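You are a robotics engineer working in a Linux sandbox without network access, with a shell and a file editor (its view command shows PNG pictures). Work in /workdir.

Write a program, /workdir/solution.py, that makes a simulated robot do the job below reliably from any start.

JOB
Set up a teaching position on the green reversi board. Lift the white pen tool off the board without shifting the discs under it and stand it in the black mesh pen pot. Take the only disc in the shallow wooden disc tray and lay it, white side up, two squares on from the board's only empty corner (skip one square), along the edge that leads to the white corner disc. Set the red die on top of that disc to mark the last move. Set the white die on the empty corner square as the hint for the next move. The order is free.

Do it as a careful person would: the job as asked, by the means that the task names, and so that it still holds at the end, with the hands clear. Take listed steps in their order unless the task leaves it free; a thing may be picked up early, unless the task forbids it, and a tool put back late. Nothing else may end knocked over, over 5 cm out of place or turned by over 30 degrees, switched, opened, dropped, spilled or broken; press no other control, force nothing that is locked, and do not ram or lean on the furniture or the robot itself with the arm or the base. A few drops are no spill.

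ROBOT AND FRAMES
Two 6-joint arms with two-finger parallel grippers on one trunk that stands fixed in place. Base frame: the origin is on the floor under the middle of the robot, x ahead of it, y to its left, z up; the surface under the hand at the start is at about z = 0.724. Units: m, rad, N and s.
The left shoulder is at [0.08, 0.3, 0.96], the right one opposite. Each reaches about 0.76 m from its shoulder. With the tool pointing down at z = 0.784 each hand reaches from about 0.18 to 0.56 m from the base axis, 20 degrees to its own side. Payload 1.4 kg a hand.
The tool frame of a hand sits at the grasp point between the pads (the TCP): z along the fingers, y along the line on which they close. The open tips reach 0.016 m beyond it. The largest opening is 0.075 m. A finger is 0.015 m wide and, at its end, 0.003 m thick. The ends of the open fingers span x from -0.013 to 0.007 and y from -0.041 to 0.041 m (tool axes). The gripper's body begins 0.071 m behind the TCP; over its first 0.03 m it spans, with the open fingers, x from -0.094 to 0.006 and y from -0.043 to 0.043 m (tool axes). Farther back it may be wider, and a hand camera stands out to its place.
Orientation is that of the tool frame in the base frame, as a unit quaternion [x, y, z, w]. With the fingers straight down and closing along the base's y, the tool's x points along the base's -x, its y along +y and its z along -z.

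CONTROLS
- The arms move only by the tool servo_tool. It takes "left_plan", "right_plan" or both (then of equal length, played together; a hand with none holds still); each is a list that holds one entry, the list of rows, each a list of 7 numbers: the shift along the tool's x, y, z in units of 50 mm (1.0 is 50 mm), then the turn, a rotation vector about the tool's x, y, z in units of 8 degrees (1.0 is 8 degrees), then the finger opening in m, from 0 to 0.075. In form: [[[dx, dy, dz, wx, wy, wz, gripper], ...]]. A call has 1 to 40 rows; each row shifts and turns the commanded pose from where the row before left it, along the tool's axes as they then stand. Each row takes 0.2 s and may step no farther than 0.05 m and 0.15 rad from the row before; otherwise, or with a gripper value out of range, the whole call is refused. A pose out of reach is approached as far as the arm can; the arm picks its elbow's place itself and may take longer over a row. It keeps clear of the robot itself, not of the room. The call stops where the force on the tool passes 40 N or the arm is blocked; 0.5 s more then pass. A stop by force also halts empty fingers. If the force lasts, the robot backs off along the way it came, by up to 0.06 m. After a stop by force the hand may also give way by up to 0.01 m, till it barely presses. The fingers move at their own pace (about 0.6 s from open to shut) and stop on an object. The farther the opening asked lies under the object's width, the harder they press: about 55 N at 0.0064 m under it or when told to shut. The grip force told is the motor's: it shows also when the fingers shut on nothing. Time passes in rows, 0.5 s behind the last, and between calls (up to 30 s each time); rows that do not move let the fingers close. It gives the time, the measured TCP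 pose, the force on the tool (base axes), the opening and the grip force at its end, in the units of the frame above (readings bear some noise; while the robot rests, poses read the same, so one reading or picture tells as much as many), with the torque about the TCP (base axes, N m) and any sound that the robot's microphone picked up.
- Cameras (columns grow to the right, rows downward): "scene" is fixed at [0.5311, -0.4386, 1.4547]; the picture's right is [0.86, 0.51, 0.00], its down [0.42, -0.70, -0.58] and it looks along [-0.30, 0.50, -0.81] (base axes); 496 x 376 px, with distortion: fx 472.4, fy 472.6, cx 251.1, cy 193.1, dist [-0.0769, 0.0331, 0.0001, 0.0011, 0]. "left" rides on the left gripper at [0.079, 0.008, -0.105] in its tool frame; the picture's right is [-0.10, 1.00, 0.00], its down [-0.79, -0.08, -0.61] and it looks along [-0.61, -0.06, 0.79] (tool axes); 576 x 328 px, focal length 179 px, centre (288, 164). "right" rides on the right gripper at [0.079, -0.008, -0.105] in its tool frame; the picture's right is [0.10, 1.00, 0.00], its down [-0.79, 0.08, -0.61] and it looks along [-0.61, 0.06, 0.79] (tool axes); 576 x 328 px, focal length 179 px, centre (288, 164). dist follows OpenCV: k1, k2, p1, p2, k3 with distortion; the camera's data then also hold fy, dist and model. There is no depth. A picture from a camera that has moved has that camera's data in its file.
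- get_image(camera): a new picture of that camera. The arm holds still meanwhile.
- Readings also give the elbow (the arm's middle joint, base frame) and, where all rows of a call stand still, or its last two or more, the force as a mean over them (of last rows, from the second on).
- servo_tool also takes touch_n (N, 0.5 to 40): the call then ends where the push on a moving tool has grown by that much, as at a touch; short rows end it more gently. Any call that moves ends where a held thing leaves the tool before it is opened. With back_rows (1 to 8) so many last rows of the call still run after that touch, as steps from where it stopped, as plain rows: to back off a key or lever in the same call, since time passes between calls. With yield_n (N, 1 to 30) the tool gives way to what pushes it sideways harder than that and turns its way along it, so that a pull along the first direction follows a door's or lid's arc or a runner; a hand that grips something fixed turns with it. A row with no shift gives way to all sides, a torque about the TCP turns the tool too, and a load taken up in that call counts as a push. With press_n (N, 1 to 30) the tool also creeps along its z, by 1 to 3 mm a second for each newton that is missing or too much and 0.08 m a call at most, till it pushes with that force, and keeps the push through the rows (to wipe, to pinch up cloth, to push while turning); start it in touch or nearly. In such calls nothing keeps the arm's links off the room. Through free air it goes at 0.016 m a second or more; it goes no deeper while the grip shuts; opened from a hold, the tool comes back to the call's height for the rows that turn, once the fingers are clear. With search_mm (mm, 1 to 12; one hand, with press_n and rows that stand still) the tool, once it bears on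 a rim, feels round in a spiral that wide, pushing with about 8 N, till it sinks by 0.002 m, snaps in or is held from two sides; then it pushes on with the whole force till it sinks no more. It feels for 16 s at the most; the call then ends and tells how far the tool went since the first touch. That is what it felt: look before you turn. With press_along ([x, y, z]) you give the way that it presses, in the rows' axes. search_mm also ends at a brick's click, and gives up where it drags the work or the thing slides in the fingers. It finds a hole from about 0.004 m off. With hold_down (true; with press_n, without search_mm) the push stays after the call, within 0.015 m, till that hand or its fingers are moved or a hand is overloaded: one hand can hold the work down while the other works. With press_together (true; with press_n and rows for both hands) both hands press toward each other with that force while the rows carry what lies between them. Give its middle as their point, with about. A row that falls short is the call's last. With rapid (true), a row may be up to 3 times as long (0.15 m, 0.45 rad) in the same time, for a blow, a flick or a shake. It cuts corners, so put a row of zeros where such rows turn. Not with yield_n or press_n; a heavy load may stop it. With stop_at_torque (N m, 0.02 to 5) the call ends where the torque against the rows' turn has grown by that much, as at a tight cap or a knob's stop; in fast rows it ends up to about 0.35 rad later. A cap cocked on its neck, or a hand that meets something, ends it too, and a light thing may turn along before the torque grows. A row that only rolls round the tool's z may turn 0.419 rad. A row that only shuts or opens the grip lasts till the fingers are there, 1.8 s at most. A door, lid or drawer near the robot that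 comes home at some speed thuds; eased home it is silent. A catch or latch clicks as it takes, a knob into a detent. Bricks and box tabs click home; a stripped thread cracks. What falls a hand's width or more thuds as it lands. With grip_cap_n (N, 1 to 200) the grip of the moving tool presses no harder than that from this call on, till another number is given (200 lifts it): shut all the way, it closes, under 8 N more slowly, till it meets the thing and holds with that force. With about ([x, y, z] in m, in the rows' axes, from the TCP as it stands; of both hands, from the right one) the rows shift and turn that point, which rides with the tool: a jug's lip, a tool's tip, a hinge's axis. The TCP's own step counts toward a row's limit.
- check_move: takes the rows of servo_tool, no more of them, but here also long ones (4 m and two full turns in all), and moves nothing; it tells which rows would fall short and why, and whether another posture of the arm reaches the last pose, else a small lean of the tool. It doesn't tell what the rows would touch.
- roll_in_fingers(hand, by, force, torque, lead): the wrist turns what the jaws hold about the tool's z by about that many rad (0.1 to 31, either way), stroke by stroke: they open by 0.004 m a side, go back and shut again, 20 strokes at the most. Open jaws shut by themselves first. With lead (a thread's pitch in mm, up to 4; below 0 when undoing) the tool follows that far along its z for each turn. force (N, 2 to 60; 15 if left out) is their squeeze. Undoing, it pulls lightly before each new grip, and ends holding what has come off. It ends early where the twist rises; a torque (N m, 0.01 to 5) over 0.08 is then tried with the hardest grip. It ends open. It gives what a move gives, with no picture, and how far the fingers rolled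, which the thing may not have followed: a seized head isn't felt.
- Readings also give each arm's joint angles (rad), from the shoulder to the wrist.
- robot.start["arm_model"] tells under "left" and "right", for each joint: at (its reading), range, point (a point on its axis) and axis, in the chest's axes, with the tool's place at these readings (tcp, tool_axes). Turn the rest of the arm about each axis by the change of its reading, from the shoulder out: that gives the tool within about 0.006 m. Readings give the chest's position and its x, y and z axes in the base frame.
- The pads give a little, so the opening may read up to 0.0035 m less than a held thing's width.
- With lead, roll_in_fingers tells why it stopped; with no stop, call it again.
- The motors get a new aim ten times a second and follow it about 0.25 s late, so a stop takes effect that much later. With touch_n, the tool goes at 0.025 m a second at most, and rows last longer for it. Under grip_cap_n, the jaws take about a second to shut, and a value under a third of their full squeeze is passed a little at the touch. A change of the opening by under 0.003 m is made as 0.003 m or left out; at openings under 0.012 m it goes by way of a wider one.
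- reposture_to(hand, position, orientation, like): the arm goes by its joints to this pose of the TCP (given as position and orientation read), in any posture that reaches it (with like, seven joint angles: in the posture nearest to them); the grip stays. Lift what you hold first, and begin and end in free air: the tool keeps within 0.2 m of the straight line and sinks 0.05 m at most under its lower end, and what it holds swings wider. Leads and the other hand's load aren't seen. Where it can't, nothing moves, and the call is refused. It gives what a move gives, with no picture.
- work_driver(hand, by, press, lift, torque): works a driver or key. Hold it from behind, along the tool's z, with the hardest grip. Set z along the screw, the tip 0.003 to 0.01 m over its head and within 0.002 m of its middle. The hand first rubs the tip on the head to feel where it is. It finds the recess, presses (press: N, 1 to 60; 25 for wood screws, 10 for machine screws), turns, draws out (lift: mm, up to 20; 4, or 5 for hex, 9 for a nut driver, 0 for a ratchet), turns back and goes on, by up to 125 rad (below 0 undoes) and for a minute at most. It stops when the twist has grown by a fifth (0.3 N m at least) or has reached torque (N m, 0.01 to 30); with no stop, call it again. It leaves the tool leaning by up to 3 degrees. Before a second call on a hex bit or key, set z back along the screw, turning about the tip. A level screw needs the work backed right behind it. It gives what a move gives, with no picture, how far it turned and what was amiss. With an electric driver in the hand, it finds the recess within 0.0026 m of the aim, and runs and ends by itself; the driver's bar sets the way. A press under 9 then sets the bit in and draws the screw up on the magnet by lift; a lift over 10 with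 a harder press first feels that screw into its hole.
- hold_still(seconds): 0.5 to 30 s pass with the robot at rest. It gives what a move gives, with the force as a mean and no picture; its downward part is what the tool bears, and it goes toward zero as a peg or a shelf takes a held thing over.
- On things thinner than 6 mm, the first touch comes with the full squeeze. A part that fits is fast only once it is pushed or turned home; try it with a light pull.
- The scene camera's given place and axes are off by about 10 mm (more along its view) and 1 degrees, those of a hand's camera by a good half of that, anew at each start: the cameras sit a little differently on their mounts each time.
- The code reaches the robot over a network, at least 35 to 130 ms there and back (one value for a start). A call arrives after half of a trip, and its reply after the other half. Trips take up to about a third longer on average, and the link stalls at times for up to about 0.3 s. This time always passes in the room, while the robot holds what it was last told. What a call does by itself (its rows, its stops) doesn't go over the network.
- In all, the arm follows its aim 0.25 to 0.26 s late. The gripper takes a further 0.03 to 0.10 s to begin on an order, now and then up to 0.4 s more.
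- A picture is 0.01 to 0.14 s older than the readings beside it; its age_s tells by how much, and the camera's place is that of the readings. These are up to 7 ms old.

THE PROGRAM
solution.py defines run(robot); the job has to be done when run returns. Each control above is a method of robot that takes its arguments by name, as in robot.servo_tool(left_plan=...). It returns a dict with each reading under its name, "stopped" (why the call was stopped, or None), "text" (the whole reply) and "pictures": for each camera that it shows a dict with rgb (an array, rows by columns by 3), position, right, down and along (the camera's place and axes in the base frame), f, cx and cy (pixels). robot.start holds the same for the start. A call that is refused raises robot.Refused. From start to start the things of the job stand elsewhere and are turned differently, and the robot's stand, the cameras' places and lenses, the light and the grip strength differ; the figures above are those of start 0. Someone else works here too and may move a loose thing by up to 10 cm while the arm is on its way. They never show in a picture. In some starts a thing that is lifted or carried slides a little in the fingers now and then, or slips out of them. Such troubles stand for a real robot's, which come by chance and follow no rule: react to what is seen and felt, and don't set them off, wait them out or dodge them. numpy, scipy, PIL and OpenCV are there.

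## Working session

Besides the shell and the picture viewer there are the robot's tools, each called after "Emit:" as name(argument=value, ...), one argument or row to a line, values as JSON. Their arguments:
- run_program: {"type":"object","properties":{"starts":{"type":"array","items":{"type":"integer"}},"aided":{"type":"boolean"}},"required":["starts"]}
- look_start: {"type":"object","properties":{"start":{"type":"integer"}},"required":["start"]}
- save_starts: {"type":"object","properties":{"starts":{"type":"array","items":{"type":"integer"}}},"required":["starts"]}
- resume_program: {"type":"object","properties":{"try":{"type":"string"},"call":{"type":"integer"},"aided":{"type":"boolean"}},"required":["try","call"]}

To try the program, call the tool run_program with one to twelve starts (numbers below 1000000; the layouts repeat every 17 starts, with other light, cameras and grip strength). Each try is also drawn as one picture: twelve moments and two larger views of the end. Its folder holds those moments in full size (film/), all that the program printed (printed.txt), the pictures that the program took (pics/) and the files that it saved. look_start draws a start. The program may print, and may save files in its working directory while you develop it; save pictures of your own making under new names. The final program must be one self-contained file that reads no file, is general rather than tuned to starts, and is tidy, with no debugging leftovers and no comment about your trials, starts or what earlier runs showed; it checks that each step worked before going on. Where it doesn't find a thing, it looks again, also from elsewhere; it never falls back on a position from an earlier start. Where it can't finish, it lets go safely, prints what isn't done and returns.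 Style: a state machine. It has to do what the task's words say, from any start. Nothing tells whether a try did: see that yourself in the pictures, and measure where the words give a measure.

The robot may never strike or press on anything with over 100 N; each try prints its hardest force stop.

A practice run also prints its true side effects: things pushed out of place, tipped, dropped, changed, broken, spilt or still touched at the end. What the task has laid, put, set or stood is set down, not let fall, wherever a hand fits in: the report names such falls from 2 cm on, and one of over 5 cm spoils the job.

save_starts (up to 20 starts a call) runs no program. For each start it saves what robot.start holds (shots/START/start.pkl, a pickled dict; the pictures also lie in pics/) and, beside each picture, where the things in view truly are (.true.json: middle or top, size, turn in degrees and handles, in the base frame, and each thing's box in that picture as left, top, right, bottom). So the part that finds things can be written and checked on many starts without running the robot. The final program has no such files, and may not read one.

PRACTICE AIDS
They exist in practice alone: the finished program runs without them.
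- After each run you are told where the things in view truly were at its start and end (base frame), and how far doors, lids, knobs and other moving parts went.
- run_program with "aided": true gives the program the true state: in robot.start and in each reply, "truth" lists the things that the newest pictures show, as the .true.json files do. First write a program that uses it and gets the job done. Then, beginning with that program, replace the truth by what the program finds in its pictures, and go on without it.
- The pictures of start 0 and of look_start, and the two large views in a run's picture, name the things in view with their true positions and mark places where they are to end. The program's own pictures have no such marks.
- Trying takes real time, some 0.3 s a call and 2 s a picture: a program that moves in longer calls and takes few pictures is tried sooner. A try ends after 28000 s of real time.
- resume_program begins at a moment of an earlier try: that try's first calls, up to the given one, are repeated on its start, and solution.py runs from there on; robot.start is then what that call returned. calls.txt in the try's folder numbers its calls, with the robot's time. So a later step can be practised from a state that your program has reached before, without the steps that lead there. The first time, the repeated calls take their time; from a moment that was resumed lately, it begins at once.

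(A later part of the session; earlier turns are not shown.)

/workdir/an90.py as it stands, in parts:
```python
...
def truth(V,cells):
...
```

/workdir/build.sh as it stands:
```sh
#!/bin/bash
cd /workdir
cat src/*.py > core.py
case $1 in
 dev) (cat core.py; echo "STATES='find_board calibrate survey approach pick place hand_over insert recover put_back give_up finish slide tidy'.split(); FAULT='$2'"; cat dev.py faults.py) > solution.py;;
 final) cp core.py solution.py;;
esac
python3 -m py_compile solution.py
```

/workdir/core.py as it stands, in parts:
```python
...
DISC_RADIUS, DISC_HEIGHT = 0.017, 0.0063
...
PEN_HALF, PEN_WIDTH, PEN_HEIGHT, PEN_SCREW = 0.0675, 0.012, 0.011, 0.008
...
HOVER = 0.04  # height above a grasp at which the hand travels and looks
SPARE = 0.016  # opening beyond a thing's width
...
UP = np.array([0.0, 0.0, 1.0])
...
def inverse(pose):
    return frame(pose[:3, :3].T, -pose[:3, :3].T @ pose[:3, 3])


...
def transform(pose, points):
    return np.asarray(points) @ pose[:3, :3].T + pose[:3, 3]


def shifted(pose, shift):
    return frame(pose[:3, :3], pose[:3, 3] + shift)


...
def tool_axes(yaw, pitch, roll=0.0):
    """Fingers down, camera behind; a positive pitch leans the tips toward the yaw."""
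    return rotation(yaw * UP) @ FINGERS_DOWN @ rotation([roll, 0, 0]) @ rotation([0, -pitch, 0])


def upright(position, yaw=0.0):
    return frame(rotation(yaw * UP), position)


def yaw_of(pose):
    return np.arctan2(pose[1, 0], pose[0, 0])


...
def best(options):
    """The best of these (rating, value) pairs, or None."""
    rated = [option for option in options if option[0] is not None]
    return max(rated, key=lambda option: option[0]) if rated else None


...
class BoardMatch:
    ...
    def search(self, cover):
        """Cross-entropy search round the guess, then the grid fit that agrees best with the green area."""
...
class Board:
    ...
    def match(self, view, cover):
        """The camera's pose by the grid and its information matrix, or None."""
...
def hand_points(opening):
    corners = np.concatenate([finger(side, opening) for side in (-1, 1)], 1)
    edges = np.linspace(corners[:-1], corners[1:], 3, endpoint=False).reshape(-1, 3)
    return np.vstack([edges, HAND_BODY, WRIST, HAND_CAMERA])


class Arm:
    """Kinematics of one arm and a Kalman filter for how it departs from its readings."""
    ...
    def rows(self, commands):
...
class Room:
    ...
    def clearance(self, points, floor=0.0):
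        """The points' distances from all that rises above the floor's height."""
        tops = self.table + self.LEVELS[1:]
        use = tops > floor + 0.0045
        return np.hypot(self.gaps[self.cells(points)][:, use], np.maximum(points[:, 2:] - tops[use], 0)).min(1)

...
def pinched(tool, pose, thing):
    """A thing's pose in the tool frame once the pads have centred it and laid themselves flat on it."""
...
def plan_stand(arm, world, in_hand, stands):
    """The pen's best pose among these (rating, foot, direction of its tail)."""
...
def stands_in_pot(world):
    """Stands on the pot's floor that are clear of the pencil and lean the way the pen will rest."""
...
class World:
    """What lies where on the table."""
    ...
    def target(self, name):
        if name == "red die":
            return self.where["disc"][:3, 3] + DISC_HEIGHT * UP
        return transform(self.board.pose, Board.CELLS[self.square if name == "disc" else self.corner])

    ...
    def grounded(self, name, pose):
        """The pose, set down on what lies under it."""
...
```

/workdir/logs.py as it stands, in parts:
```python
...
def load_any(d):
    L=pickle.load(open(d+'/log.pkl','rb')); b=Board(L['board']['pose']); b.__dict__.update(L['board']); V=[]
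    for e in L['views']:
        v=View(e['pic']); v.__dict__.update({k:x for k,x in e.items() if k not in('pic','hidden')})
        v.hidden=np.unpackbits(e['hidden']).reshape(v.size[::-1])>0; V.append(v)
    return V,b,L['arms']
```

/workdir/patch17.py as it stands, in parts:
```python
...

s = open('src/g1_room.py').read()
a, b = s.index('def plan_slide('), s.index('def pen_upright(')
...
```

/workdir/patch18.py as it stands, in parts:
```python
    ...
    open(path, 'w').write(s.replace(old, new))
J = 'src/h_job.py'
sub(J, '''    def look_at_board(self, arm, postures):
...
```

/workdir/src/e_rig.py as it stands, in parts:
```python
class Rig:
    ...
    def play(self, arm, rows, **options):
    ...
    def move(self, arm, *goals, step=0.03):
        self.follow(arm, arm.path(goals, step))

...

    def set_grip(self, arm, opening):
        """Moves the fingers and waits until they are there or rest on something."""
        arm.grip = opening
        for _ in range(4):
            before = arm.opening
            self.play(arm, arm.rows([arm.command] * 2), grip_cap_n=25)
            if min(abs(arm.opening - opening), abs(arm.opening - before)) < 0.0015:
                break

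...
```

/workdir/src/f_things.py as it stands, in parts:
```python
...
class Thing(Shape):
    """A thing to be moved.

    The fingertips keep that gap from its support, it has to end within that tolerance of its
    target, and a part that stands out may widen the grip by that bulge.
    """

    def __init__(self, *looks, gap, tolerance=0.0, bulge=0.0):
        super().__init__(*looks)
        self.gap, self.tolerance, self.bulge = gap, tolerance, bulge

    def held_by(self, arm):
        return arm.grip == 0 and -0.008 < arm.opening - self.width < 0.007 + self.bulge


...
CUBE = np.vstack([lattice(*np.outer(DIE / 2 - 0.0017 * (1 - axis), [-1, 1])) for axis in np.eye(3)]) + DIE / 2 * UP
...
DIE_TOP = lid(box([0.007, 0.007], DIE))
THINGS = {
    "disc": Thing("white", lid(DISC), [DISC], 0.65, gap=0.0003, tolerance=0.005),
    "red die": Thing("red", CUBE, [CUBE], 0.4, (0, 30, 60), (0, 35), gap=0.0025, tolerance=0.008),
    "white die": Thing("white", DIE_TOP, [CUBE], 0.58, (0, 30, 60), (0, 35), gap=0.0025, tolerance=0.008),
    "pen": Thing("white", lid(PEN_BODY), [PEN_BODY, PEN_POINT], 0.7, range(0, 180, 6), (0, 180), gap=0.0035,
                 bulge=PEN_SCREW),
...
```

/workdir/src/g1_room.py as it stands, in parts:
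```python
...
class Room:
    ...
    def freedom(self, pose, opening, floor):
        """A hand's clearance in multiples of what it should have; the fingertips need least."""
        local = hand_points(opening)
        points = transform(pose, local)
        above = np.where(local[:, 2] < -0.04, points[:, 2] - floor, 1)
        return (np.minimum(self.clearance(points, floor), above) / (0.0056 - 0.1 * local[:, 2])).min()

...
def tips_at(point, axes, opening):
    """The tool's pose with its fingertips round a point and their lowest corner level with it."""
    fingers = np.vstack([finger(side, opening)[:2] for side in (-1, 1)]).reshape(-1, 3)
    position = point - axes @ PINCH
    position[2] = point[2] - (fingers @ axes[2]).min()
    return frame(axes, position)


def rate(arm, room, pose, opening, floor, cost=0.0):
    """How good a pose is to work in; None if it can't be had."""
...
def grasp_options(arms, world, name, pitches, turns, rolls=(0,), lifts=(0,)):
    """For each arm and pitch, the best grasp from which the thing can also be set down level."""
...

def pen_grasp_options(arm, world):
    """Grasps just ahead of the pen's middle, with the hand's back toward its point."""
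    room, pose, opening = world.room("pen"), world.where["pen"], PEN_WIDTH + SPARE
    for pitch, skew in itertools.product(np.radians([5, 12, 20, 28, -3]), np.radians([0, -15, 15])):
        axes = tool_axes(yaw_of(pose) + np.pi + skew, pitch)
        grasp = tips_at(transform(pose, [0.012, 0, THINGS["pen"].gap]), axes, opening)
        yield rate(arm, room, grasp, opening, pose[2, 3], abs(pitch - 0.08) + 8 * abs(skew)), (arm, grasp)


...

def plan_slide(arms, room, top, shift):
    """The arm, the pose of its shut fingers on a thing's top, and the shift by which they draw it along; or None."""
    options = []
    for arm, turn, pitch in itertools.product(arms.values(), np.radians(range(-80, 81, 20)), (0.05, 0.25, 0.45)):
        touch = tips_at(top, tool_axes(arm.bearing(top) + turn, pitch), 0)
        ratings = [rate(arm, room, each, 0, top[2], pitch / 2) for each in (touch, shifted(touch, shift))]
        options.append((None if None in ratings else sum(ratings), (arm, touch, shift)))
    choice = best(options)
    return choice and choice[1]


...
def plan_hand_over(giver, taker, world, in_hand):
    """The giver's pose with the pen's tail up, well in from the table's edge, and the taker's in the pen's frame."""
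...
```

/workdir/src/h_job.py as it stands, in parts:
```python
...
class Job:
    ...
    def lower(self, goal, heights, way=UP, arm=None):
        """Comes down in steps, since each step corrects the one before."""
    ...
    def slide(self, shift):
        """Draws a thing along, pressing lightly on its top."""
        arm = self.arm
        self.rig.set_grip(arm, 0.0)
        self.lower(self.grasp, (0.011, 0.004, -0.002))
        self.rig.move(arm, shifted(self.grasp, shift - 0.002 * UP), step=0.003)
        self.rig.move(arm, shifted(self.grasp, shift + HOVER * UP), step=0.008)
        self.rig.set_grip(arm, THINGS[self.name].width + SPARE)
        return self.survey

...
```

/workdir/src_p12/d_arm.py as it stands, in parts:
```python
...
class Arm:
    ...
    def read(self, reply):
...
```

View /workdir/runs/033_start2103/film.png

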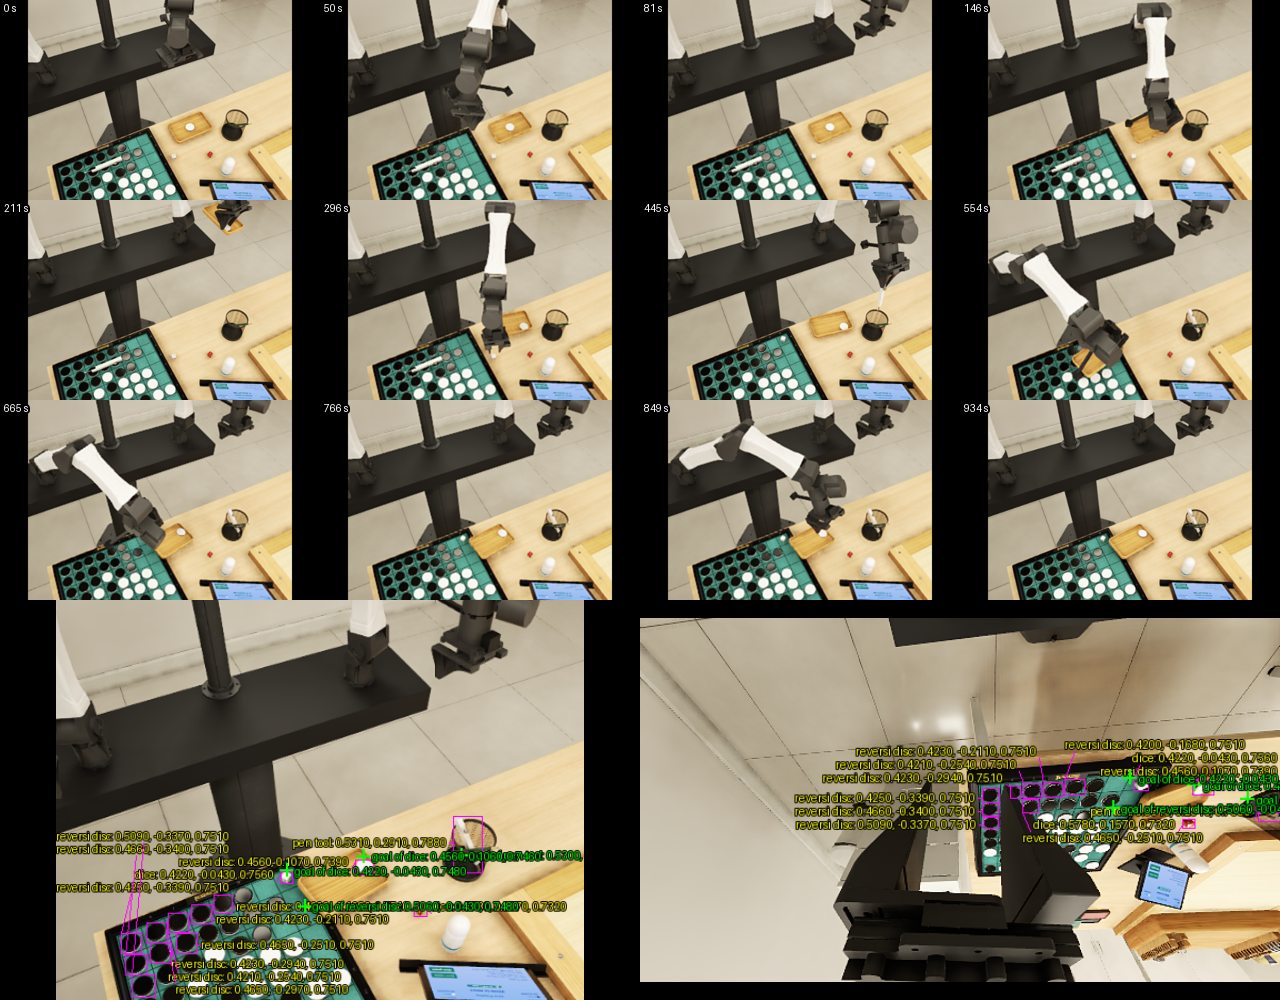

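```bash
cd /workdir && cat src/d_arm.py | sed -n 1,75p; python3 - <<'EOF'
import re,glob,collections,numpy as np
op=collections.defaultdict(list); tr=[]
for f in sorted(glob.glob('runs/0[1-3]*/trace.txt')):
    if int(f[5:8])<16: continue
    L=open(f).read().split('\n')
    for k,l in enumerate(L):
        m=re.match(r'== (place|hand_over|insert) (.*) cpu',l)
        if m:
            o=re.search(r'open ([\d.]+)',L[k-1]) if m[1]!='insert' else next((re.search(r'left .*open ([\d.]+)',x) for x in L[k+1:k+5] if re.search(r'left .*open ([\d.]+)',x)),None)
            if o and float(o[1])<45: op[m[2],m[1]].append((float(o[1]),f[5:-10]))
        m=re.search(r'tray e\[(.*?)\]',l)
        if m: tr.append([float(x) for x in m[1].split()])
for k,v in op.items():
    a=np.array([x[0] for x in v]); print(k,len(a),np.percentile(a,[0,2,10,50,90,98,100]).round(1),sorted(v)[-4:])
tr=np.array(tr); ok=abs(tr).max(1)<15; print(len(tr),ok.sum(),tr[ok].mean(0),tr[ok].std(0),np.percentile(tr[ok],[1,99],axis=0))
EOF
```

```text
# ---------------------------------------------------------------- arms

# A finger's sections: z, x of its back and front edge, thickness.
FINGER = [(0.016, -0.0027, 0.0065, 0.0021), (0.004, -0.011, 0.007, 0.0038), (-0.006, -0.019, 0.007, 0.0057),
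          (-0.014, -0.026, 0.007, 0.007), (-0.053, -0.05, 0.007, 0.024), (-0.071, -0.06, 0.007, 0.024)]
HAND_BODY = lattice(np.linspace(-0.094, 0.006, 6), np.linspace(-0.048, 0.048, 5), [-0.068, -0.101])
WRIST = np.vstack([circle(0.045, z, 10) for z in (-0.13, -0.16, -0.2)]) - [0.044, 0, 0]
HAND_CAMERA = lattice([0.03, 0.06, 0.1], [-0.025, 0, 0.025], [-0.13, -0.09])
PINCH = np.array([0.0, 0.0, 0.012])
WIDE_OPEN = 0.075


def finger(side, opening):
    """The corners of a finger's sections in the tool frame."""
    return np.array([[(x, side * (opening / 2 + y), z) for x in (back, front) for y in (0, thickness)]
                     for z, back, front, thickness in FINGER])


def hand_points(opening):
    corners = np.concatenate([finger(side, opening) for side in (-1, 1)], 1)
    edges = np.linspace(corners[:-1], corners[1:], 3, endpoint=False).reshape(-1, 3)
    return np.vstack([edges, HAND_BODY, WRIST, HAND_CAMERA])


class Arm:
    """Kinematics of one arm and a Kalman filter for how it departs from its readings."""

    JOINTS = [0, 1, 3, 4, 5, 6]
    # The filter's state: the camera's mount, the joints' offsets and give, the shoulder's pose, and all else.
    MOUNT, OFFSET, FLEX, BASE, REST = slice(0, 6), slice(6, 12), slice(12, 18), slice(18, 24), slice(24, 30)
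    ERROR = np.r_[[0] * 12, [0, 0.001, 0.0004, 0.008, 0.016, 0], [0, 0, 0, 0, -0.02, 0], [0] * 6]
    SPREAD = np.ravel([[0.005, 0.005, 0.011, 0.009, 0.009, 0.009], [0.005, 0.01, 0.01, 0.06, 0.05, 0.05],
                       [0, 0.0005, 0.0007, 0.004, 0.008, 0], [0.022, 0.022, 0.022, 0.005, 0.006, 0.02],
                       [0.0006, 0.0006, 0.0006, 0.002, 0.002, 0.002]])
    LINK_WEIGHTS = np.array([14.4, 9.6, 4.6, 3.9, 6.9])
    PLAY = np.array([0.003, 0.0006, 0.0003, 0.0004, 0.0013, 0.0006])
    FRICTION = np.array([0.003, 0.012, 0.004, 0.003, 0.004, 0.004])

    def __init__(self, name, start):
        self.name = name
        model, chest = start["arm_model"][name], np.array(start["chest position"])
        self.home = np.array(model["at"])[self.JOINTS]
        self.limits = np.array(model["range"])[self.JOINTS]
        self.points = np.array(model["point"])[self.JOINTS] + chest
        self.axes = np.array(model["axis"])[self.JOINTS]
        self.axes /= np.linalg.norm(self.axes, axis=1)[:, None]
        self.tool = frame(Rotation.from_matrix(np.array(model["tool_axes"]).T).as_matrix(), model["tcp"] + chest)
        self.forget()
        self.joints, self.slack, self.sense = self.home.copy(), np.zeros(6), np.zeros(6)
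        self.read(start)
        self.mount = inverse(self.reading) @ camera_pose(start["pictures"][name])
        self.command = self.reading.copy()
        self.grip, self.sag, self.pressing = min(self.opening, WIDE_OPEN), np.zeros(6), False

    def read(self, reply):
        joints = np.array(reply[self.name + "_joint angles"])[self.JOINTS]
        moved = joints - self.joints
        self.slack = np.clip(self.slack - np.where(abs(moved) > 0.0015, moved, 0), -self.PLAY, self.PLAY)
        keep = np.ones(30)
        keep[self.REST] = np.exp(-np.linalg.norm(moved) / 0.4)
        self.error *= keep
        self.cover = self.cover * np.outer(keep, keep) + np.diag(self.SPREAD ** 2 * (1 - keep ** 2))
        self.joints = joints
        self.reading = frame(Rotation.from_quat(reply[self.name + "_orientation"]).as_matrix(),
                             reply[self.name + "_position"])
        self.opening = reply[self.name + "_opening"]
        self.force = np.array(reply[self.name + "_wrist_force"])

    def forget(self):
        self.error, self.cover = self.ERROR.copy(), np.diag(self.SPREAD ** 2)

    def chain(self, joints):
        """The tool's pose and the joints' points and axes."""
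        turn, shift, points, axes = np.eye(3), np.zeros(3), [], []
        for point, axis, angle in zip(self.points, self.axes, joints - self.home):
('disc', 'place') 122 [31.2 33.1 33.1 33.3 33.3 33.4 37. ] [(33.4, '025_start1021'), (33.4, '027_start1041'), (37.0, '033_start2103'), (37.0, '033_start2103')]
('white die', 'place') 125 [14.8 15.  15.2 15.4 15.5 15.6 21.5] [(15.6, '032_start2017'), (15.6, '032_start2026'), (15.6, '033_start2108'), (21.5, '026_start1031')]
('pen', 'hand_over') 145 [10.1 10.1 11.8 11.9 12.  12.1 12.2] [(12.1, '026_start1026'), (12.1, '033_start2108'), (12.1, '033_start2108'), (12.2, '032_start2027')]
('pen', 'insert') 126 [10.2 10.4 10.4 10.6 10.7 10.7 19.7] [(10.7, '032_start2023'), (10.7, '033_start2106'), (12.1, '031_start2006'), (19.7, '033_start2102')]
('red die', 'place') 128 [15.  15.1 15.2 15.4 15.6 20.9 21.3] [(20.7, '026_start1029'), (21.2, '025_start1022'), (21.2, '026_start1033'), (21.3, '025_start1021')]
927 918 [-0.39335512  1.4875817   0.        ] [1.04574533 1.54433339 0.        ] [[-4.6   -1.264  0.   ]
 [ 1.     8.583  0.   ]]
```

```bash
cd /workdir && for s in 2104 2107; do grep -A9 "^== slide" runs/033_start$s/trace.txt | grep -v "^--" | grep -v "survey\|look" | cut -c1-150 | head -42; done; sed -n 75,251p src/d_arm.py | grep -n "def commands" -A32
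```

```text
== slide pen cpu 40 call 221
   [223] t442 right 3 rows to [ 473.4 -133.2  759.5] err [-0.3  2.2 -0.1] F [-4.6 -1.3  0.9] open 0.0
   [224] t443 right 1 rows to [ 474.2 -132.2  752.8] err [1.7 0.2 0.5] F [ 0.2 -0.4  1.7] open 0.0
   [225] t444 right 1 rows to [ 473.5 -132.2  749.8] err [1.  1.4 3.7] F [-5.9 -0.5  4.1] open 0.0
   [226] t446 right 4 rows to [ 475.2 -130.1  749.6] err [-3.  -3.5  3.4] F [-5.5 -3.4  3.6] open 0.0
   [227] t448 right 5 rows to [ 478.6 -123.3  780.6] err [ 1.5  1.6 -7.1] F [ 0.8 -1.4 -1.9] open 0.0
   [229] t453 right 15 rows to [ 267.6 -386.   963.9] err [ 4.5 -1.8  2.4] F [ 0.2  1.2 -1.9] open 28.0
   [231] t456 left 7 rows to [390.  318.  942.2] err [-0.4  0.   0.3] F [-4.1  0.3 -1.5] open 41.6
== slide pen cpu 44 call 258
   [260] t523 right 3 rows to [ 473.1 -175.9  759.6] err [-1.7  0.2  0.3] F [ 0.2 -0.3  1.6] open 0.0
   [261] t524 right 1 rows to [ 471.5 -176.3  750.4] err [-3.3  0.2 -1.8] F [-4.  -0.8  0.9] open 0.0
   [262] t526 right 1 rows to [ 473.4 -176.5  749.7] err [-1.2  0.5  3.6] F [-4.1 -0.4  2.7] open 0.0
   [263] t527 right 4 rows to [ 476.3 -173.   749.6] err [ 0.9 -3.7  3.4] F [-5.8 -2.4  4.6] open 0.0
   [264] t529 right 5 rows to [ 479.5 -169.6  782.2] err [ 4.7 -2.2 -5.5] F [ 0.4 -0.7 -2.7] open 0.0
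   [266] t534 right 14 rows to [ 268.5 -387.3  965.4] err [ 5.6 -2.2  3.5] F [ 0.9  0.  -1.4] open 28.0
   [268] t537 left 7 rows to [391.5 313.3 942.2] err [ 1.2 -5.1  0.3] F [-4.8  0.7 -2.2] open 41.6
== slide pen cpu 48 call 295
   [297] t604 right 3 rows to [ 480.6 -172.1  757.8] err [ 0.8  1.  -1.9] F [-5.3 -0.9  0.8] open 0.0
   [298] t605 right 1 rows to [ 479.9 -173.   752.4] err [-0.3  1.4  0.1] F [-1.7  0.4  0.9] open 0.0
   [299] t606 right 1 rows to [ 479.2 -172.7  749.8] err [-0.3  0.4  3.6] F [-1.8  0.2  2.9] open 0.0
   [300] t608 right 3 rows to [ 479.1 -172.1  749.5] err [ 3.8 -2.6  3.8] F [5.7 1.1 4.3] open 0.0
   [301] t610 right 5 rows to [ 475.6 -170.8  782.5] err [ 0.6 -3.3 -5.5] F [ 0.7 -1.7 -2.1] open 0.0
   [303] t615 right 14 rows to [ 268.  -388.7  965.7] err [ 4.9 -3.8  4. ] F [ 1.4  0.5 -1.6] open 28.0
   [305] t618 left 7 rows to [387.  318.7 942.7] err [-3.4  0.3  1.1] F [-3.6  0.1 -1.2] open 41.6
== slide pen cpu 52 call 332
   [334] t685 right 3 rows to [ 479.9 -172.6  758.3] err [-0.3  1.6 -1.5] F [-3.9 -0.7  0.5] open 0.0
   [335] t686 right 1 rows to [ 480.6 -173.   753.3] err [1.  0.1 1.1] F [-0.9  0.4  2.4] open 0.0
   [336] t688 right 1 rows to [ 479.9 -173.   749.6] err [0.1 0.9 3.4] F [-1.3  0.1  3.6] open 0.0
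   [337] t689 right 3 rows to [ 479.4 -172.6  749.6] err [ 4.2 -3.1  3.8] F [5.9 0.4 3.6] open 0.0
   [339] t692 right 5 rows to [ 470.2 -168.   778.6] err [-4.7 -0.6 -9.4] F [ 1.1 -0.3 -2.2] open 0.0
   [341] t697 right 14 rows to [ 267.2 -385.8  966.3] err [ 4.  -1.3  4.5] F [ 0.1  0.3 -2.1] open 28.0
   [343] t700 left 7 rows to [388.1 316.5 941.1] err [-2.3 -1.9 -0.8] F [-3.5  0.8 -1.8] open 41.6
== slide pen cpu 57 call 370
   [372] t768 right 3 rows to [ 472.9 -131.3  758.5] err [-1.6  1.9 -0.7] F [-4.6 -2.7  0.5] open 0.0
   [373] t770 right 1 rows to [ 475.1 -130.2  753.4] err [1.1 1.2 1.1] F [0.  0.3 1.3] open 0.0
   [374] t771 right 1 rows to [ 474.1 -131.2  749.6] err [0.2 0.8 3.4] F [1.4 1.3 3.8] open 0.0
   [375] t772 right 3 rows to [ 474.1 -130.3  749.1] err [-3.3 -5.3  2.9] F [-4.7 -3.2  3.8] open 0.0
   [377] t775 right 5 rows to [ 478.6 -122.9  776.9] err [  1.4   2.1 -10.8] F [ 1.1 -0.3 -2.6] open 0.0
   [380] t782 right 16 rows to [ 270.7 -386.5  966.5] err [ 7.4 -2.1  4.7] F [ 0.8  1.4 -2. ] open 28.0
   [382] t785 left 7 rows to [390.6 315.6 941. ] err [ 0.3 -2.8 -1. ] F [-3.7  0.7 -0.5] open 41.6
== slide pen cpu 61 call 409
   [411] t852 right 3 rows to [ 472.7 -129.8  760.8] err [-0.9  1.   1.5] F [0.6 1.1 1.5] open 0.0
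== slide pen cpu 40 call 221
   [223] t433 right 4 rows to [ 422.1 -135.9  792.1] err [1.  1.3 0.5] F [ 0.9 -0.9  1.9] open 0.0
   [224] t434 right 1 rows to [ 420.5 -137.7  784.6] err [-0.6  0.3  0.2] F [-0.4 -0.1  1.7] open 0.0
   [225] t435 right 1 rows to [ 418.8 -138.5  780.1] err [-2.  -1.2  1.6] F [-3.5 -1.1  2.9] open 0.0
   [226] t437 right 3 rows to [ 425.2 -137.7  780.2] err [-1.8  0.9  1.9] F [-4.1 -2.   3.1] open 0.0
   [227] t439 right 6 rows to [ 428.9 -139.6  814.4] err [ 2.  -0.5 -5.5] F [ 0.7  0.7 -2.2] open 0.0
   [229] t444 right 14 rows to [ 263.5 -387.9  991.8] err [ 0.6 -2.2 -2.2] F [ 0.4  0.3 -2.7] open 28.1
   [231] t447 left 7 rows to [389.3 318.4 973.7] err [-1.  -0.2 -0.1] F [-2.9 -0.7 -2. ] open 41.6
127:    def commands(self, path):
128-        """The commands that lead the soft arm along a path."""
129-        lag = np.r_[self.command[:3, 3] - self.reading[:3, 3], rotvec(self.command @ inverse(self.reading))]
130-        most = np.repeat([0.03, 0.1], 3)
131-        if not self.pressing:
132-            self.sag = np.clip(lag - self.drag(path[0][1]), -most, most)
133-        for (_, before), (reading, joints) in zip(path, path[1:]):
134-            self.sense = np.clip(self.sense + (joints - before) / 0.004, -1, 1)
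135-            lead = self.sag + self.drag(joints)
136-            yield frame(rotation(lead[3:]) @ reading[:3, :3], reading[:3, 3] + lead[:3])
137-
138-    def rows(self, commands):
139-        rows = []
140-        for command in commands:
141-            step = inverse(self.command) @ command
142-            count = int(max(np.linalg.norm(step[:3, 3]) / 0.048, np.linalg.norm(rotvec(step)) / 0.14)) + 1
143-            turn = rotvec(step) / count
144-            rows += [[*(step[:3, 3] @ rotation(turn * k) / count / 0.05), *(turn / np.radians(8)), self.grip]
145-                     for k in range(count)]
146-            self.command = command
147-        return rows
148-
149-    def solids(self):
150-        """The arm as convex sets of points."""
151-        pose, points = self.pose, self.chain(self.joints)[1]
152-        fingers = [finger(side, self.opening) for side in (-1, 1)]
153-        hand = [part.reshape(-1, 3) for sections in fingers for part in (sections[:4], sections[3:])]
154-        hand += [np.vstack([sections[-1] for sections in fingers] + [HAND_BODY]), WRIST, HAND_CAMERA]
155-        bulk = lattice(*[[-0.05, 0.05]] * 3)
156-        return ([transform(pose, part) for part in hand]
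157-                + [np.vstack([points[k] + bulk, points[k + 1] + bulk]) for k in range(5)])
158-
159-    def find_fingertip(self, view, side):
```

```bash
cd /workdir && cat > patch19.py <<'EOF'
def sub(path, old, new):
    s = open(path).read()
    assert s.count(old) == 1, (path, old, s.count(old))
    open(path, 'w').write(s.replace(old, new))
J = 'src/h_job.py'
sub(J, '''        self.lower(self.grasp, (0.011, 0.004, -0.002))
        self.rig.move(arm, shifted(self.grasp, shift - 0.002 * UP), step=0.003)
        self.rig.move(arm, shifted(self.grasp, shift + HOVER * UP), step=0.008)
''', '''        self.lower(self.grasp, (0.011, 0.004, -0.003))
        self.rig.rub(arm, shift)
        self.rig.move(arm, shifted(arm.pose, 0.002 * UP), shifted(arm.pose, HOVER * UP), step=0.008)
''')
sub('src/e_rig.py', '''    def set_grip(self, arm, opening):
''', '''    def rub(self, arm, shift):
        """Shifts a hand that presses on something, leading it by as much as the friction asks."""
        goal = arm.pose[:3, 3] + shift
        for _ in range(int(np.linalg.norm(shift) / 0.004) + 7):
            lack = (goal - arm.pose[:3, 3]) * [1, 1, 0]
            if np.linalg.norm(lack) < 0.0012:
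                break
            self.play(arm, arm.rows([shifted(arm.command, lack * min(0.8, 0.004 / np.linalg.norm(lack)))] * 2))
        arm.pressing = True

    def set_grip(self, arm, opening):
''')
F = 'src/f_things.py'
sub(F, "-0.008 < arm.opening - self.width < 0.007 + self.bulge", "-0.008 < arm.opening - self.width < 0.002 + self.bulge")
sub(F, '''    "red die": Thing("red", CUBE, [CUBE], 0.4, (0, 30, 60), (0, 35), gap=0.0025, tolerance=0.008),
    "white die": Thing("white", DIE_TOP, [CUBE], 0.58, (0, 30, 60), (0, 35), gap=0.0025, tolerance=0.008),
''', '''    "red die": Thing("red", CUBE, [CUBE], 0.4, (0, 30, 60), (0, 35), gap=0.0025, tolerance=0.008, bulge=0.005),
    "white die": Thing("white", DIE_TOP, [CUBE], 0.58, (0, 30, 60), (0, 35), gap=0.0025, tolerance=0.008, bulge=0.005),
''')
sub(F, "and a part that stands out may widen", "and a corner or a part that stands out may widen")
sub('src/g1_room.py', '''        """A hand's clearance in multiples of what it should have; the fingertips need least."""
        local = hand_points(opening)
''', '''        """A hand's clearance, open and as it closes, in multiples of what it should have; the fingertips need least."""
        local = np.vstack([hand_points(opening), hand_points(max(opening - SPARE, 0))])
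''')
EOF
python3 patch19.py && ./build.sh dev "" && cat > an91.py <<'EOF'
from logs import *
from multiprocessing import Pool
cv2.setNumThreads(1)
def world_of(d):
    V,b,A=load_any(d); w=World(b); arms={}
    for h in A:
        a=Arm.__new__(Arm); a.__dict__.update(A[h]); arms[h]=a
    T=V[-1].truth
    for n in ('tray','pot','disc','red die','white die','pen'):
        if n in T: w.where[n]=T[n]
    return w,arms,V
def options(arm,world,alongs,pitches,skews,rolls):
    room,pose,opening=world.room('pen'),world.where['pen'],PEN_WIDTH+SPARE
    for along,pitch,skew,roll in itertools.product(alongs,np.radians(pitches),np.radians(skews),np.radians(rolls)):
        axes=tool_axes(yaw_of(pose)+np.pi+skew,pitch,roll)
        g=tips_at(transform(pose,[along,0,THINGS['pen'].gap]),axes,opening)
        yield rate(arm,room,g,opening,pose[2,3],abs(pitch-0.08)+8*abs(skew)+2*abs(roll)+30*abs(along-0.012)),(along,round(np.degrees(pitch)),round(np.degrees(skew)),round(np.degrees(roll)))
if __name__=='__main__':
    for d in ('runs/033_start2101','runs/033_start2111'):
        w,arms,V=world_of(d); print(d,w.where['pen'][:3,3]*1e3,np.degrees(yaw_of(w.where['pen'])))
        for a in ([(0.012,),(5,12,20,28,-3),(0,-15,15),(0,)],[(0.012,0,0.024,0.036),(5,12,20,28,-3),(0,-15,15),(0,)],[(0.012,0,0.024,0.036),(-3,8,20,32,42),(0,-15,15),(0,-12,12,-24,24)]):
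            t=time.time(); print(best(options(arms['right'],w,*a)),'%.1fs'%(time.time()-t))
    import re
    for d in sorted(glob.glob('runs/03[23]_*')):
        try: V,b,A=load_any(d)
        except Exception: continue
        s=[v for v in V if v.name=='pen' and v.state=='survey' and 'pen' in v.fresh]
        if len(s)>2:
            v=s[2]; p=v.truth['pen']; print(d[5:],(transform(inverse(b.pose),p[:3,3])*1e3).round(),p[:2,3].round(2),round(np.degrees(yaw_of(p))),v.raw['pen']['tilt'])
EOF
python3 an91.py
```

```text
runs/033_start2101 [428.6 -60.8 731.4] -85.02807377412469
None 0.0s
None 0.0s
(np.float64(-4.141303658268095), (0.036, 32, 0, -24)) 0.2s
runs/033_start2111 [510.9  51.  718.9] -175.11982535318282
None 0.0s
None 0.1s
(np.float64(-6.548621690082559), (0, 8, -15, -24)) 0.2s
032_start2016 [-123.   92.    0.] [ 0.4 -0.1] -101 5
032_start2017 [-128.   86.    0.] [ 0.3 -0.1] -95 16
032_start2018 [-119.    3.    6.] [ 0.4 -0.2] -108 0
032_start2019 [-99. -22.   6.] [ 0.5 -0.3] -91 0
032_start2020 [-112.   19.    6.] [ 0.4 -0.1] -103 0
032_start2021 [-146.   31.    6.] [ 0.4 -0.1] -100 180
032_start2022 [-113.   44.    6.] [ 0.4 -0.2] -89 0
032_start2023 [-87.  66.   6.] [ 0.4 -0.1] -137 180
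032_start2024 [-155.   95.   -2.] [ 0.4 -0.1] -133 168
032_start2025 [-126.   56.    6.] [ 0.4 -0.1] -107 0
032_start2026 [-202.    3. -759.] [ 0.4 -0.2] 134 90
032_start2027 [-125.  -18.    0.] [ 0.5 -0.1] -89 33
033_start2101 [-85. 155.  -2.] [ 0.4 -0.1] -85 90
033_start2102 [-135.  100.    0.] [ 0.3 -0.1] -88 90
033_start2103 [-97.   6.   6.] [ 0.5 -0.2] -107 0
033_start2104 [-105.  232.  -24.] [0.5 0. ] -151 0
033_start2105 [-100.   51.    0.] [ 0.4 -0.2] -134 169
033_start2106 [-102.  -22.    6.] [ 0.4 -0.2] -90 0
033_start2107 [-102.   54.    6.] [ 0.4 -0.2] -107 180
033_start2108 [-113.   66.    6.] [ 0.3 -0.1] -83 180
033_start2109 [-92. 146.   6.] [ 0.4 -0.1] -92 0
033_start2110 [-89.  40.   6.] [ 0.4 -0.1] -77 0
033_start2111 [-74. 248. -34.] [0.5 0.1] -175 90
033_start2112 [-98.  20.   6.] [ 0.5 -0.1] -89 0
```

```bash
cd /workdir && cat > an92.py <<'EOF'
from an91 import *
def left_direct(arm,world):
    room,pose,opening=world.room('pen'),world.where['pen'],PEN_WIDTH+SPARE
    out=[]
    for along,(turn,pitch) in itertools.product((-0.047,),[(0,20),(0,30),(0,40),(180,-10),(180,-20),(180,-28)]):
        opts=[]
        for skew,roll in itertools.product(np.radians((0,-15,15)),np.radians((0,-12,12,-24,24))):
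            axes=tool_axes(yaw_of(pose)+np.radians(turn)+skew,np.radians(pitch),roll)
            g=tips_at(transform(pose,[along,0,THINGS['pen'].gap]),axes,opening)
            opts.append((rate(arm,room,g,opening,pose[2,3],8*abs(skew)+2*abs(roll)),g))
        o=best(opts)
        if o:
            try: plan_stand(arm,world,pinched(o[1],pose,THINGS['pen']),stands_in_pot(world)); out.append((o[0],(turn,pitch)))
            except Trouble: pass
    return best(out)
def job(d):
    w,arms,V=world_of(d); R=np.random.default_rng(int(d[-4:])); res=[]
    w.where.pop('pen')
    for n in ('disc','red die','white die'): w.where[n]=upright(w.target(n))
    while len(res)<20:
        yaw=np.radians(R.uniform(-200,-40) if len(res)<12 else R.uniform(-40,160))
        p=w.board.pose@upright([R.uniform(-0.17,-0.04),R.uniform(0,0.3),0],yaw); p=w.grounded('pen',p)
        line=transform(p,np.linspace([-PEN_HALF,0,0],[PEN_HALF,0,0],20)); w.where.pop('pen',None)
        if w.room(None).clearance(line,p[2,3]+0.002).min()<0.006: continue
        w.where['pen']=p
        a=best(options(arms['right'],w,(0.012,),(5,12,20,28,-3),(0,-15,15),(0,)))
        b=best(options(arms['right'],w,(0.012,0,0.024,0.036),(-3,8,20,32,42),(0,-15,15),(0,-12,12,-24,24)))
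        c=left_direct(arms['left'],w)
        res.append((len(res)<12,p[0,3],p[1,3],np.degrees(yaw),a,b,c))
    return res
with Pool(2) as p: R=sum(p.map(job,[d for d in sorted(glob.glob('runs/033_*')) if '2103' not in d]),[])
for typ in (True,False):
    r=[x for x in R if x[0]==typ]; print(typ,len(r),'plain',sum(x[4] is not None for x in r),'ext',sum(x[5] is not None for x in r),'ext>-5',sum(x[5] is not None and x[5][0]>-5 for x in r),'left',sum(x[6] is not None for x in r),'any',sum(x[5] is not None or x[6] is not None for x in r))
    import collections; print(collections.Counter(x[6][1] for x in r if x[6]))
    print([(round(x[1],2),round(x[2],2),round(x[3])) for x in r if x[5] is None and x[6] is None][:25])
EOF
time python3 an92.py 2>&1 | sed 's/np.float64//g'
```

```text
True 132 plain 118 ext 130 ext>-5 130 left 109 any 130
Counter({(0, 30): 39, (180, -10): 37, (0, 20): 18, (0, 40): 10, (180, -20): 4, (180, -28): 1})
[((0.33), (0.01), -181), ((0.39), (0.06), -174)]
False 88 plain 44 ext 53 ext>-5 52 left 48 any 84
Counter({(0, 30): 19, (0, 20): 11, (180, -10): 10, (0, 40): 6, (180, -28): 2})
[((0.42), (0.07), 2), ((0.46), (-0.01), -4), ((0.42), (-0.14), 65), ((0.49), (0.13), 14)]
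real	8m18.299s
user	15m24.902s
sys	0m3.644s
```

```bash
cd /workdir && for f in runs/0[1-3]*/printed.txt; do n=$(grep -c "pen isn't in the\|left the tool\|leaves the tool\|slipped" $f); if [ $n -gt 0 ]; then echo "$f: $(grep -h Trouble $f | head -3 | cut -c1-90 | tr '\n' '|') $(grep -c 'is set up' $f)"; fi; done | tail -30; grep -h "^Trouble" runs/0[2-3]*/printed.txt | sed 's/[0-9.]\+/N/g' | cut -c1-100 | sort | uniq -c | sort -rn | head -20
```

```text
runs/011_start100/printed.txt: Trouble: the right arm stopped (stopped in row 7 (right hand): the held thing left the too| 1
runs/011_start115/printed.txt: Trouble: the right arm stopped (stopped in row 11 (right hand): the held thing left the to| 1
runs/012_start0/printed.txt: Trouble: the right arm stopped (stopped in row 6 (right hand): the held thing left the too| 1
runs/016_start127/printed.txt: Trouble: the right arm stopped (stopped in row 6 (right hand): the held thing left the too| 1
runs/023_start139/printed.txt: Trouble: the right arm stopped (stopped in row 6 (right hand): the held thing left the too| 1
runs/023_start145/printed.txt: Trouble: the right arm stopped (stopped in row 7 (right hand): the held thing left the too| 1
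runs/026_start1027/printed.txt: Trouble: the disc isn't in the right hand.|Trouble: something is in the right hand's way.|Trouble: stopped in row 8 (right hand): the held thing left the tool; the commanded pose i| 0
runs/027_start1051/printed.txt: Trouble: stopped in row 8 (right hand): the held thing left the tool; the commanded pose i| 1
runs/028_start1052/printed.txt: Trouble: the board isn't in view.|Trouble: injected before set_down.|Trouble: injected before set_down.| 0
runs/028_start1054/printed.txt: Trouble: the board isn't in view.|Trouble: injected before set_down.|Trouble: injected before set_down.| 0
runs/029_start2003/printed.txt: Trouble: stopped in row 5 (right hand): the held thing left the tool; the commanded pose i| 1
runs/030_start2006/printed.txt: Trouble: the right hand's camera can't be calibrated.|Trouble: stopped in row 16 (left hand): the held thing left the tool; the commanded pose i|Trouble: stopped in row 1 (right hand): the held thing left the tool; the commanded pose i| 1
runs/031_start2006/printed.txt: Trouble: the right hand's camera can't be calibrated.|Trouble: the board has moved.|Trouble: the board isn't where it was.| 1
runs/031_start2014/printed.txt: Trouble: the board isn't where it was.|Trouble: the board has moved.|Trouble: stopped in row 8 (right hand): the held thing left the tool; the commanded pose i| 0
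runs/032_start2019/printed.txt: Trouble: the disc isn't where it was.|Trouble: stopped in row 6 (right hand): the held thing left the tool; the commanded pose i|Trouble: stopped in row 6 (right hand): the held thing left the tool; the commanded pose i| 1
runs/032_start2021/printed.txt: Trouble: injected drop.|Trouble: stopped in row 4 (right hand): the held thing left the tool; the commanded pose i| 1
     48 Trouble: the pen is out of reachN
     36 Trouble: injected before set_downN
     25 Trouble: the board isn't where it wasN
     25 Trouble: something is in the left hand's wayN
     24 Trouble: injected in the mouthN
     22 Trouble: the left hand missed the penN
     20 Trouble: injected dropN
     18 Trouble: injected before takingN
     15 Trouble: stopped in row N (right hand): the held thing left the tool; the commanded pose is now the 
     13 Trouble: the red die isn't where it wasN
     11 Trouble: the disc isn't where it wasN
      9 Trouble: the white die isn't where it wasN
      9 Trouble: the pot isn't where it wasN
      8 Trouble: the board isn't in viewN
      8 Trouble: the board has movedN
      8 Trouble: something is in the right hand's wayN
      3 Trouble: the red die's place is out of reachN
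      2 Trouble: the right hand's camera can't be calibratedN
      2 Trouble: the right arm stopped (stopped in row N (right hand): the held thing left the tool; the com
      1 Trouble: the red die isn't in the left handN
```

```bash
cd /workdir && cat > patch20.py <<'EOF'
s = open('src/g1_room.py').read()
a, b = s.index('def pen_grasp_options('), s.index('def plan_slide(')
s = s[:a] + '''def pen_grasp_options(arm, world, pitches, rolls=(0,), offsets=(0,)):
    """Grasps ahead of the pen's middle, with the hand's back toward its point."""
    room, pose, opening = world.room("pen"), world.where["pen"], PEN_WIDTH + SPARE
    for pitch, roll, skew, offset in itertools.product(*map(np.radians, (pitches, rolls, (0, -15, 15))), offsets):
        axes = tool_axes(yaw_of(pose) + np.pi + skew, pitch, roll)
        grasp = tips_at(transform(pose, [0.012 + offset, 0, THINGS["pen"].gap]), axes, opening)
        cost = abs(pitch - 0.08) + 2 * abs(roll) + 8 * abs(skew) + 30 * offset
        yield rate(arm, room, grasp, opening, pose[2, 3], cost), (arm, grasp)


def plan_grasp(arms, world, name):
    """The arm and the tool's pose that take a thing best, or None. Odd grasps are tried where plain ones are poor."""
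    pitches, rolls = (6, 14, 20, 26, 32, 38), range(-24, 25, 8)
    if name == "disc":
        choice = best(grasp_options(arms.values(), world, name, pitches, range(0, 360, 20)))
    elif name == "pen":
        choice = best(pen_grasp_options(arms["right"], world, (-3, 5, 12, 20, 28)))
        if choice is None or choice[0] < -2:
            choice = best(pen_grasp_options(arms["right"], world, (-3, *pitches), rolls, (0, 0.012, 0.024)))
    else:
        choice = best(grasp_options(arms.values(), world, name, pitches, range(0, 360, 90), rolls))
        if choice is None or choice[0] < -3.2:
            choice = best(grasp_options(arms.values(), world, name, (0, *pitches, 46), range(0, 360, 15), rolls,
                                        (0, DISC_HEIGHT)))
    return choice and choice[1]


''' + s[b:]
open('src/g1_room.py', 'w').write(s)
EOF
python3 patch20.py && ./build.sh dev "" && cat > an93.py <<'EOF'
from an91 import *
def job(d):
    w,arms,V=world_of(d); R=np.random.default_rng(int(d[-4:])); res=[]
    first=[v for v in V if 'pen' in v.truth][0].truth['pen']; last=w.where.pop('pen')
    for n in ('disc','red die','white die'): w.where[n]=upright(w.target(n))
    w.where['pen']=w.grounded('pen',first); a=best(pen_grasp_options(arms['right'],w,(-3,5,12,20,28))); start=a[0]
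    todo=[w.grounded('pen',last)] if d[-4:] in('2101','2111') else []
    while len(res)<8:
        yaw=np.radians(R.uniform(-200,-40))
        p=todo.pop() if todo else w.grounded('pen',w.board.pose@upright([R.uniform(-0.17,-0.04),R.uniform(0.1,0.3),0],yaw))
        line=transform(p,np.linspace([-PEN_HALF,0,0],[PEN_HALF,0,0],20)); w.where.pop('pen',None)
        if w.room(None).clearance(line,p[2,3]+0.002).min()<0.003: continue
        w.where['pen']=p
        a=best(pen_grasp_options(arms['right'],w,(-3,5,12,20,28)))
        if a and a[0]>-2: res.append('plain'); continue
        g=plan_grasp(arms,w,'pen')
        if not g: res.append('NONE'); continue
        ih=pinched(g[1],p,THINGS['pen'])
        try: o,t=plan_hand_over(arms['right'],arms['left'],w,ih); res.append('odd(%d)'%np.degrees(np.arcsin(-(o@ih)[2,0])))
        except Trouble: res.append('NOMEET')
    return d[5:]+' %.2f '%start+' '.join(res)
with Pool(2) as p:
    for r in p.imap(job,[d for d in sorted(glob.glob('runs/033_*')) if '2103' not in d]): print(r,flush=True)
EOF
time python3 an93.py; grep -n "isn't where it was" -B3 runs/033_start2103/trace.txt | head -5; sed -n 38,44p runs/033_start2103/calls.txt | cut -c1-120
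```

```text
033_start2101 -0.71 odd(54) plain plain odd(54) odd(60) plain plain plain
033_start2102 -0.69 plain plain NONE odd(68) plain plain plain plain
033_start2104 -0.72 odd(68) plain plain odd(48) odd(68) odd(68) plain plain
033_start2105 -0.71 plain plain odd(68) odd(68) NONE plain odd(42) plain
033_start2106 -0.68 plain odd(62) plain plain plain plain plain odd(68)
033_start2107 -0.72 plain plain plain plain odd(68) plain plain odd(48)
033_start2108 -0.67 odd(62) odd(62) odd(36) plain plain plain plain odd(68)
033_start2109 -0.70 NONE plain plain odd(48) odd(60) odd(77) plain plain
033_start2110 -0.70 odd(60) plain plain NONE plain odd(68) plain plain
033_start2111 -0.71 NONE odd(54) odd(48) odd(42) plain odd(54) odd(60) odd(54)
033_start2112 -0.70 plain odd(60) plain odd(48) plain plain odd(48) NONE
43-   [38] t96 right 10 rows to [448.3 138.6 790.3] err [-2.2 -1.5  2.3] F [-4.2 -5.7  1. ] open 75.1
44-   [40] look right fit False true in tool [-18.7  20.1  77. ] tilt 0
45-   [40] fit disc q 0.09 moved [16.2 46.5  0. ]
46:Trouble: the disc isn't where it was.
38 96.5 s servo_tool
39 98.3 s servo_tool
40 98.4 s get_image
41 100.7 s servo_tool
42 106.0 s servo_tool
43 106.0 s get_image
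44 108.5 s servo_tool
real	1m7.967s
user	2m10.416s
sys	0m2.127s
```

```bash
cd /workdir && sed -i 's/rolls, (0, 0.012, 0.024)))/rolls, (-0.012, 0, 0.012, 0.024)))/; s/8 \* abs(skew) + 30 \* offset/8 * abs(skew) + 30 * abs(offset)/; s/"""Grasps ahead of the pen.s middle, with/"""Grasps about a spot just ahead of the pen'"'"'s middle, with/' src/g1_room.py && ./build.sh dev "" && python3 an93.py; grep -n "Trouble\|^==" runs/033_start2111/trace.txt | sed -n 14,22p;  grep -n "Trouble\|^==" runs/033_start2101/trace.txt | sed -n 14,22p; grep -n "Trouble\|^==" runs/033_start2104/trace.txt | sed -n 14,27p
```

```text
033_start2101 -0.71 odd(54) plain plain odd(68) odd(68) plain plain plain
033_start2102 -0.69 plain plain NONE odd(68) plain plain plain plain
033_start2104 -0.72 odd(68) plain plain odd(48) odd(68) odd(68) plain plain
033_start2105 -0.71 plain plain odd(68) odd(68) NONE plain odd(42) plain
033_start2106 -0.68 plain odd(62) plain plain plain plain plain odd(68)
033_start2107 -0.72 plain plain plain plain odd(68) plain plain odd(48)
033_start2108 -0.67 odd(62) odd(68) odd(60) plain plain plain plain odd(68)
033_start2109 -0.70 NONE plain plain odd(48) odd(60) odd(77) plain plain
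033_start2110 -0.70 odd(54) plain plain NONE plain odd(68) plain plain
033_start2111 -0.71 odd(48) odd(68) odd(48) odd(42) plain odd(54) odd(60) odd(54)
033_start2112 -0.70 plain odd(60) plain odd(48) plain plain odd(48) NONE
125:== place white die cpu 23 call 113
135:== survey white die cpu 23 call 123
145:== approach pen cpu 26 call 131
153:== pick pen cpu 27 call 137
159:== hand_over pen cpu 27 call 144
161:Trouble: injected drop.
162:== recover pen cpu 28 call 145
164:== survey pen cpu 28 call 147
174:== approach pen cpu 32 call 155
129:== place white die cpu 22 call 116
138:== survey white die cpu 22 call 125
148:== approach pen cpu 25 call 133
156:== pick pen cpu 25 call 139
161:== hand_over pen cpu 25 call 145
163:Trouble: injected drop.
164:== recover pen cpu 27 call 146
166:== survey pen cpu 27 call 148
176:== approach pen cpu 30 call 156
123:== place white die cpu 24 call 110
132:== survey white die cpu 24 call 119
142:== approach pen cpu 26 call 127
150:== pick pen cpu 27 call 133
156:== hand_over pen cpu 27 call 140
158:Trouble: injected drop.
159:== recover pen cpu 29 call 141
161:== survey pen cpu 29 call 143
171:== approach pen cpu 32 call 151
179:== pick pen cpu 32 call 157
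184:== hand_over pen cpu 32 call 163
194:== insert pen cpu 35 call 176
210:== survey pen cpu 35 call 191
220:== tidy pen cpu 37 call 199
```

Emit:
resume_program(
  try="033_start2103",
  call=42,
  aided=true,
)

```text
start 2103: the program crashed; ended at 106 s after 0 calls; force stops 0; side effects: none; picture: runs/034_start2103/film.png
truly, at the start (base frame, m): pen tool middle [0.469, -0.211, 0.76], turned -90.0 degrees; pen pot top [0.53, 0.29, 0.728], turned -90.0 degrees; reversi disc middle [0.44, 0.15, 0.733], turned -90.0 degrees; board square a six top [0.507, -0.043, 0.748], turned -90.0 degrees; dice middle [0.578, 0.157, 0.732], turned -69.0 degrees; dice middle [0.527, 0.032, 0.732], turned -105.0 degrees; board square a eight top [0.423, -0.043, 0.748], turned -90.0 degrees; disc tray middle [0.44, 0.15, 0.733], turned -90.0 degrees; reversi disc middle [0.425, -0.339, 0.751], turned 88.0 degrees; reversi disc middle [0.423, -0.294, 0.751], turned 51.0 degrees; reversi disc middle [0.466, -0.34, 0.751], turned -77.0 degrees; pencil middle [0.547, 0.29, 0.801], turned -90.0 degrees; pen pot middle [0.53, 0.29, 0.773], turned -90.0 degrees; reversi disc middle [0.421, -0.253, 0.751], turned -23.0 degrees; reversi disc middle [0.465, -0.297, 0.751], turned 14.0 degrees; reversi disc middle [0.465, -0.083, 0.751], turned 179.0 degrees
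truly, at the end (base frame, m): pen tool middle [0.469, -0.211, 0.76], turned -90.0 degrees; pen pot top [0.53, 0.29, 0.728], turned -90.0 degrees; reversi disc middle [0.462, 0.2, 0.733], turned -86.0 degrees; board square a six top [0.507, -0.043, 0.748], turned -90.0 degrees; dice middle [0.578, 0.157, 0.732], turned -69.0 degrees; dice middle [0.527, 0.032, 0.732], turned -105.0 degrees; board square a eight top [0.423, -0.043, 0.748], turned -90.0 degrees; reversi disc middle [0.425, -0.339, 0.751], turned 88.0 degrees; reversi disc middle [0.423, -0.294, 0.751], turned 51.0 degrees; reversi disc middle [0.421, -0.253, 0.751], turned -23.0 degrees; reversi disc middle [0.466, -0.34, 0.751], turned -77.0 degrees; reversi disc middle [0.465, -0.297, 0.751], turned 14.0 degrees; reversi disc middle [0.424, -0.21, 0.751], turned -60.0 degrees; reversi disc middle [0.467, -0.251, 0.751], turned -134.0 degrees; reversi disc middle [0.51, -0.337, 0.751], turned -114.0 degrees; reversi disc middle [0.421, -0.168, 0.751], turned -171.0 degrees
Traceback (most recent call last):
  File "solution.py", line 1867, in run
    DEV.job=job=Job(Proxy(robot)); DEV.note(robot.start)
                ~~~^^^^^^^^^^^^^^
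  File "solution.py", line 1402, in __init__
    self.rig = Rig(robot)
               ~~~^^^^^^^
  File "solution.py", line 763, in __init__
    self.arms = {name: Arm(name, robot.start) for name in ("left", "right")}
                       ~~~^^^^^^^^^^^^^^^^^^^
  File "solution.py", line 557, in __init__
    self.mount = inverse(self.reading) @ camera_pose(start["pictures"][name])
                                                     ~~~~~~~~~~~~~~~~~^^^^^^
KeyError: 'left'
```

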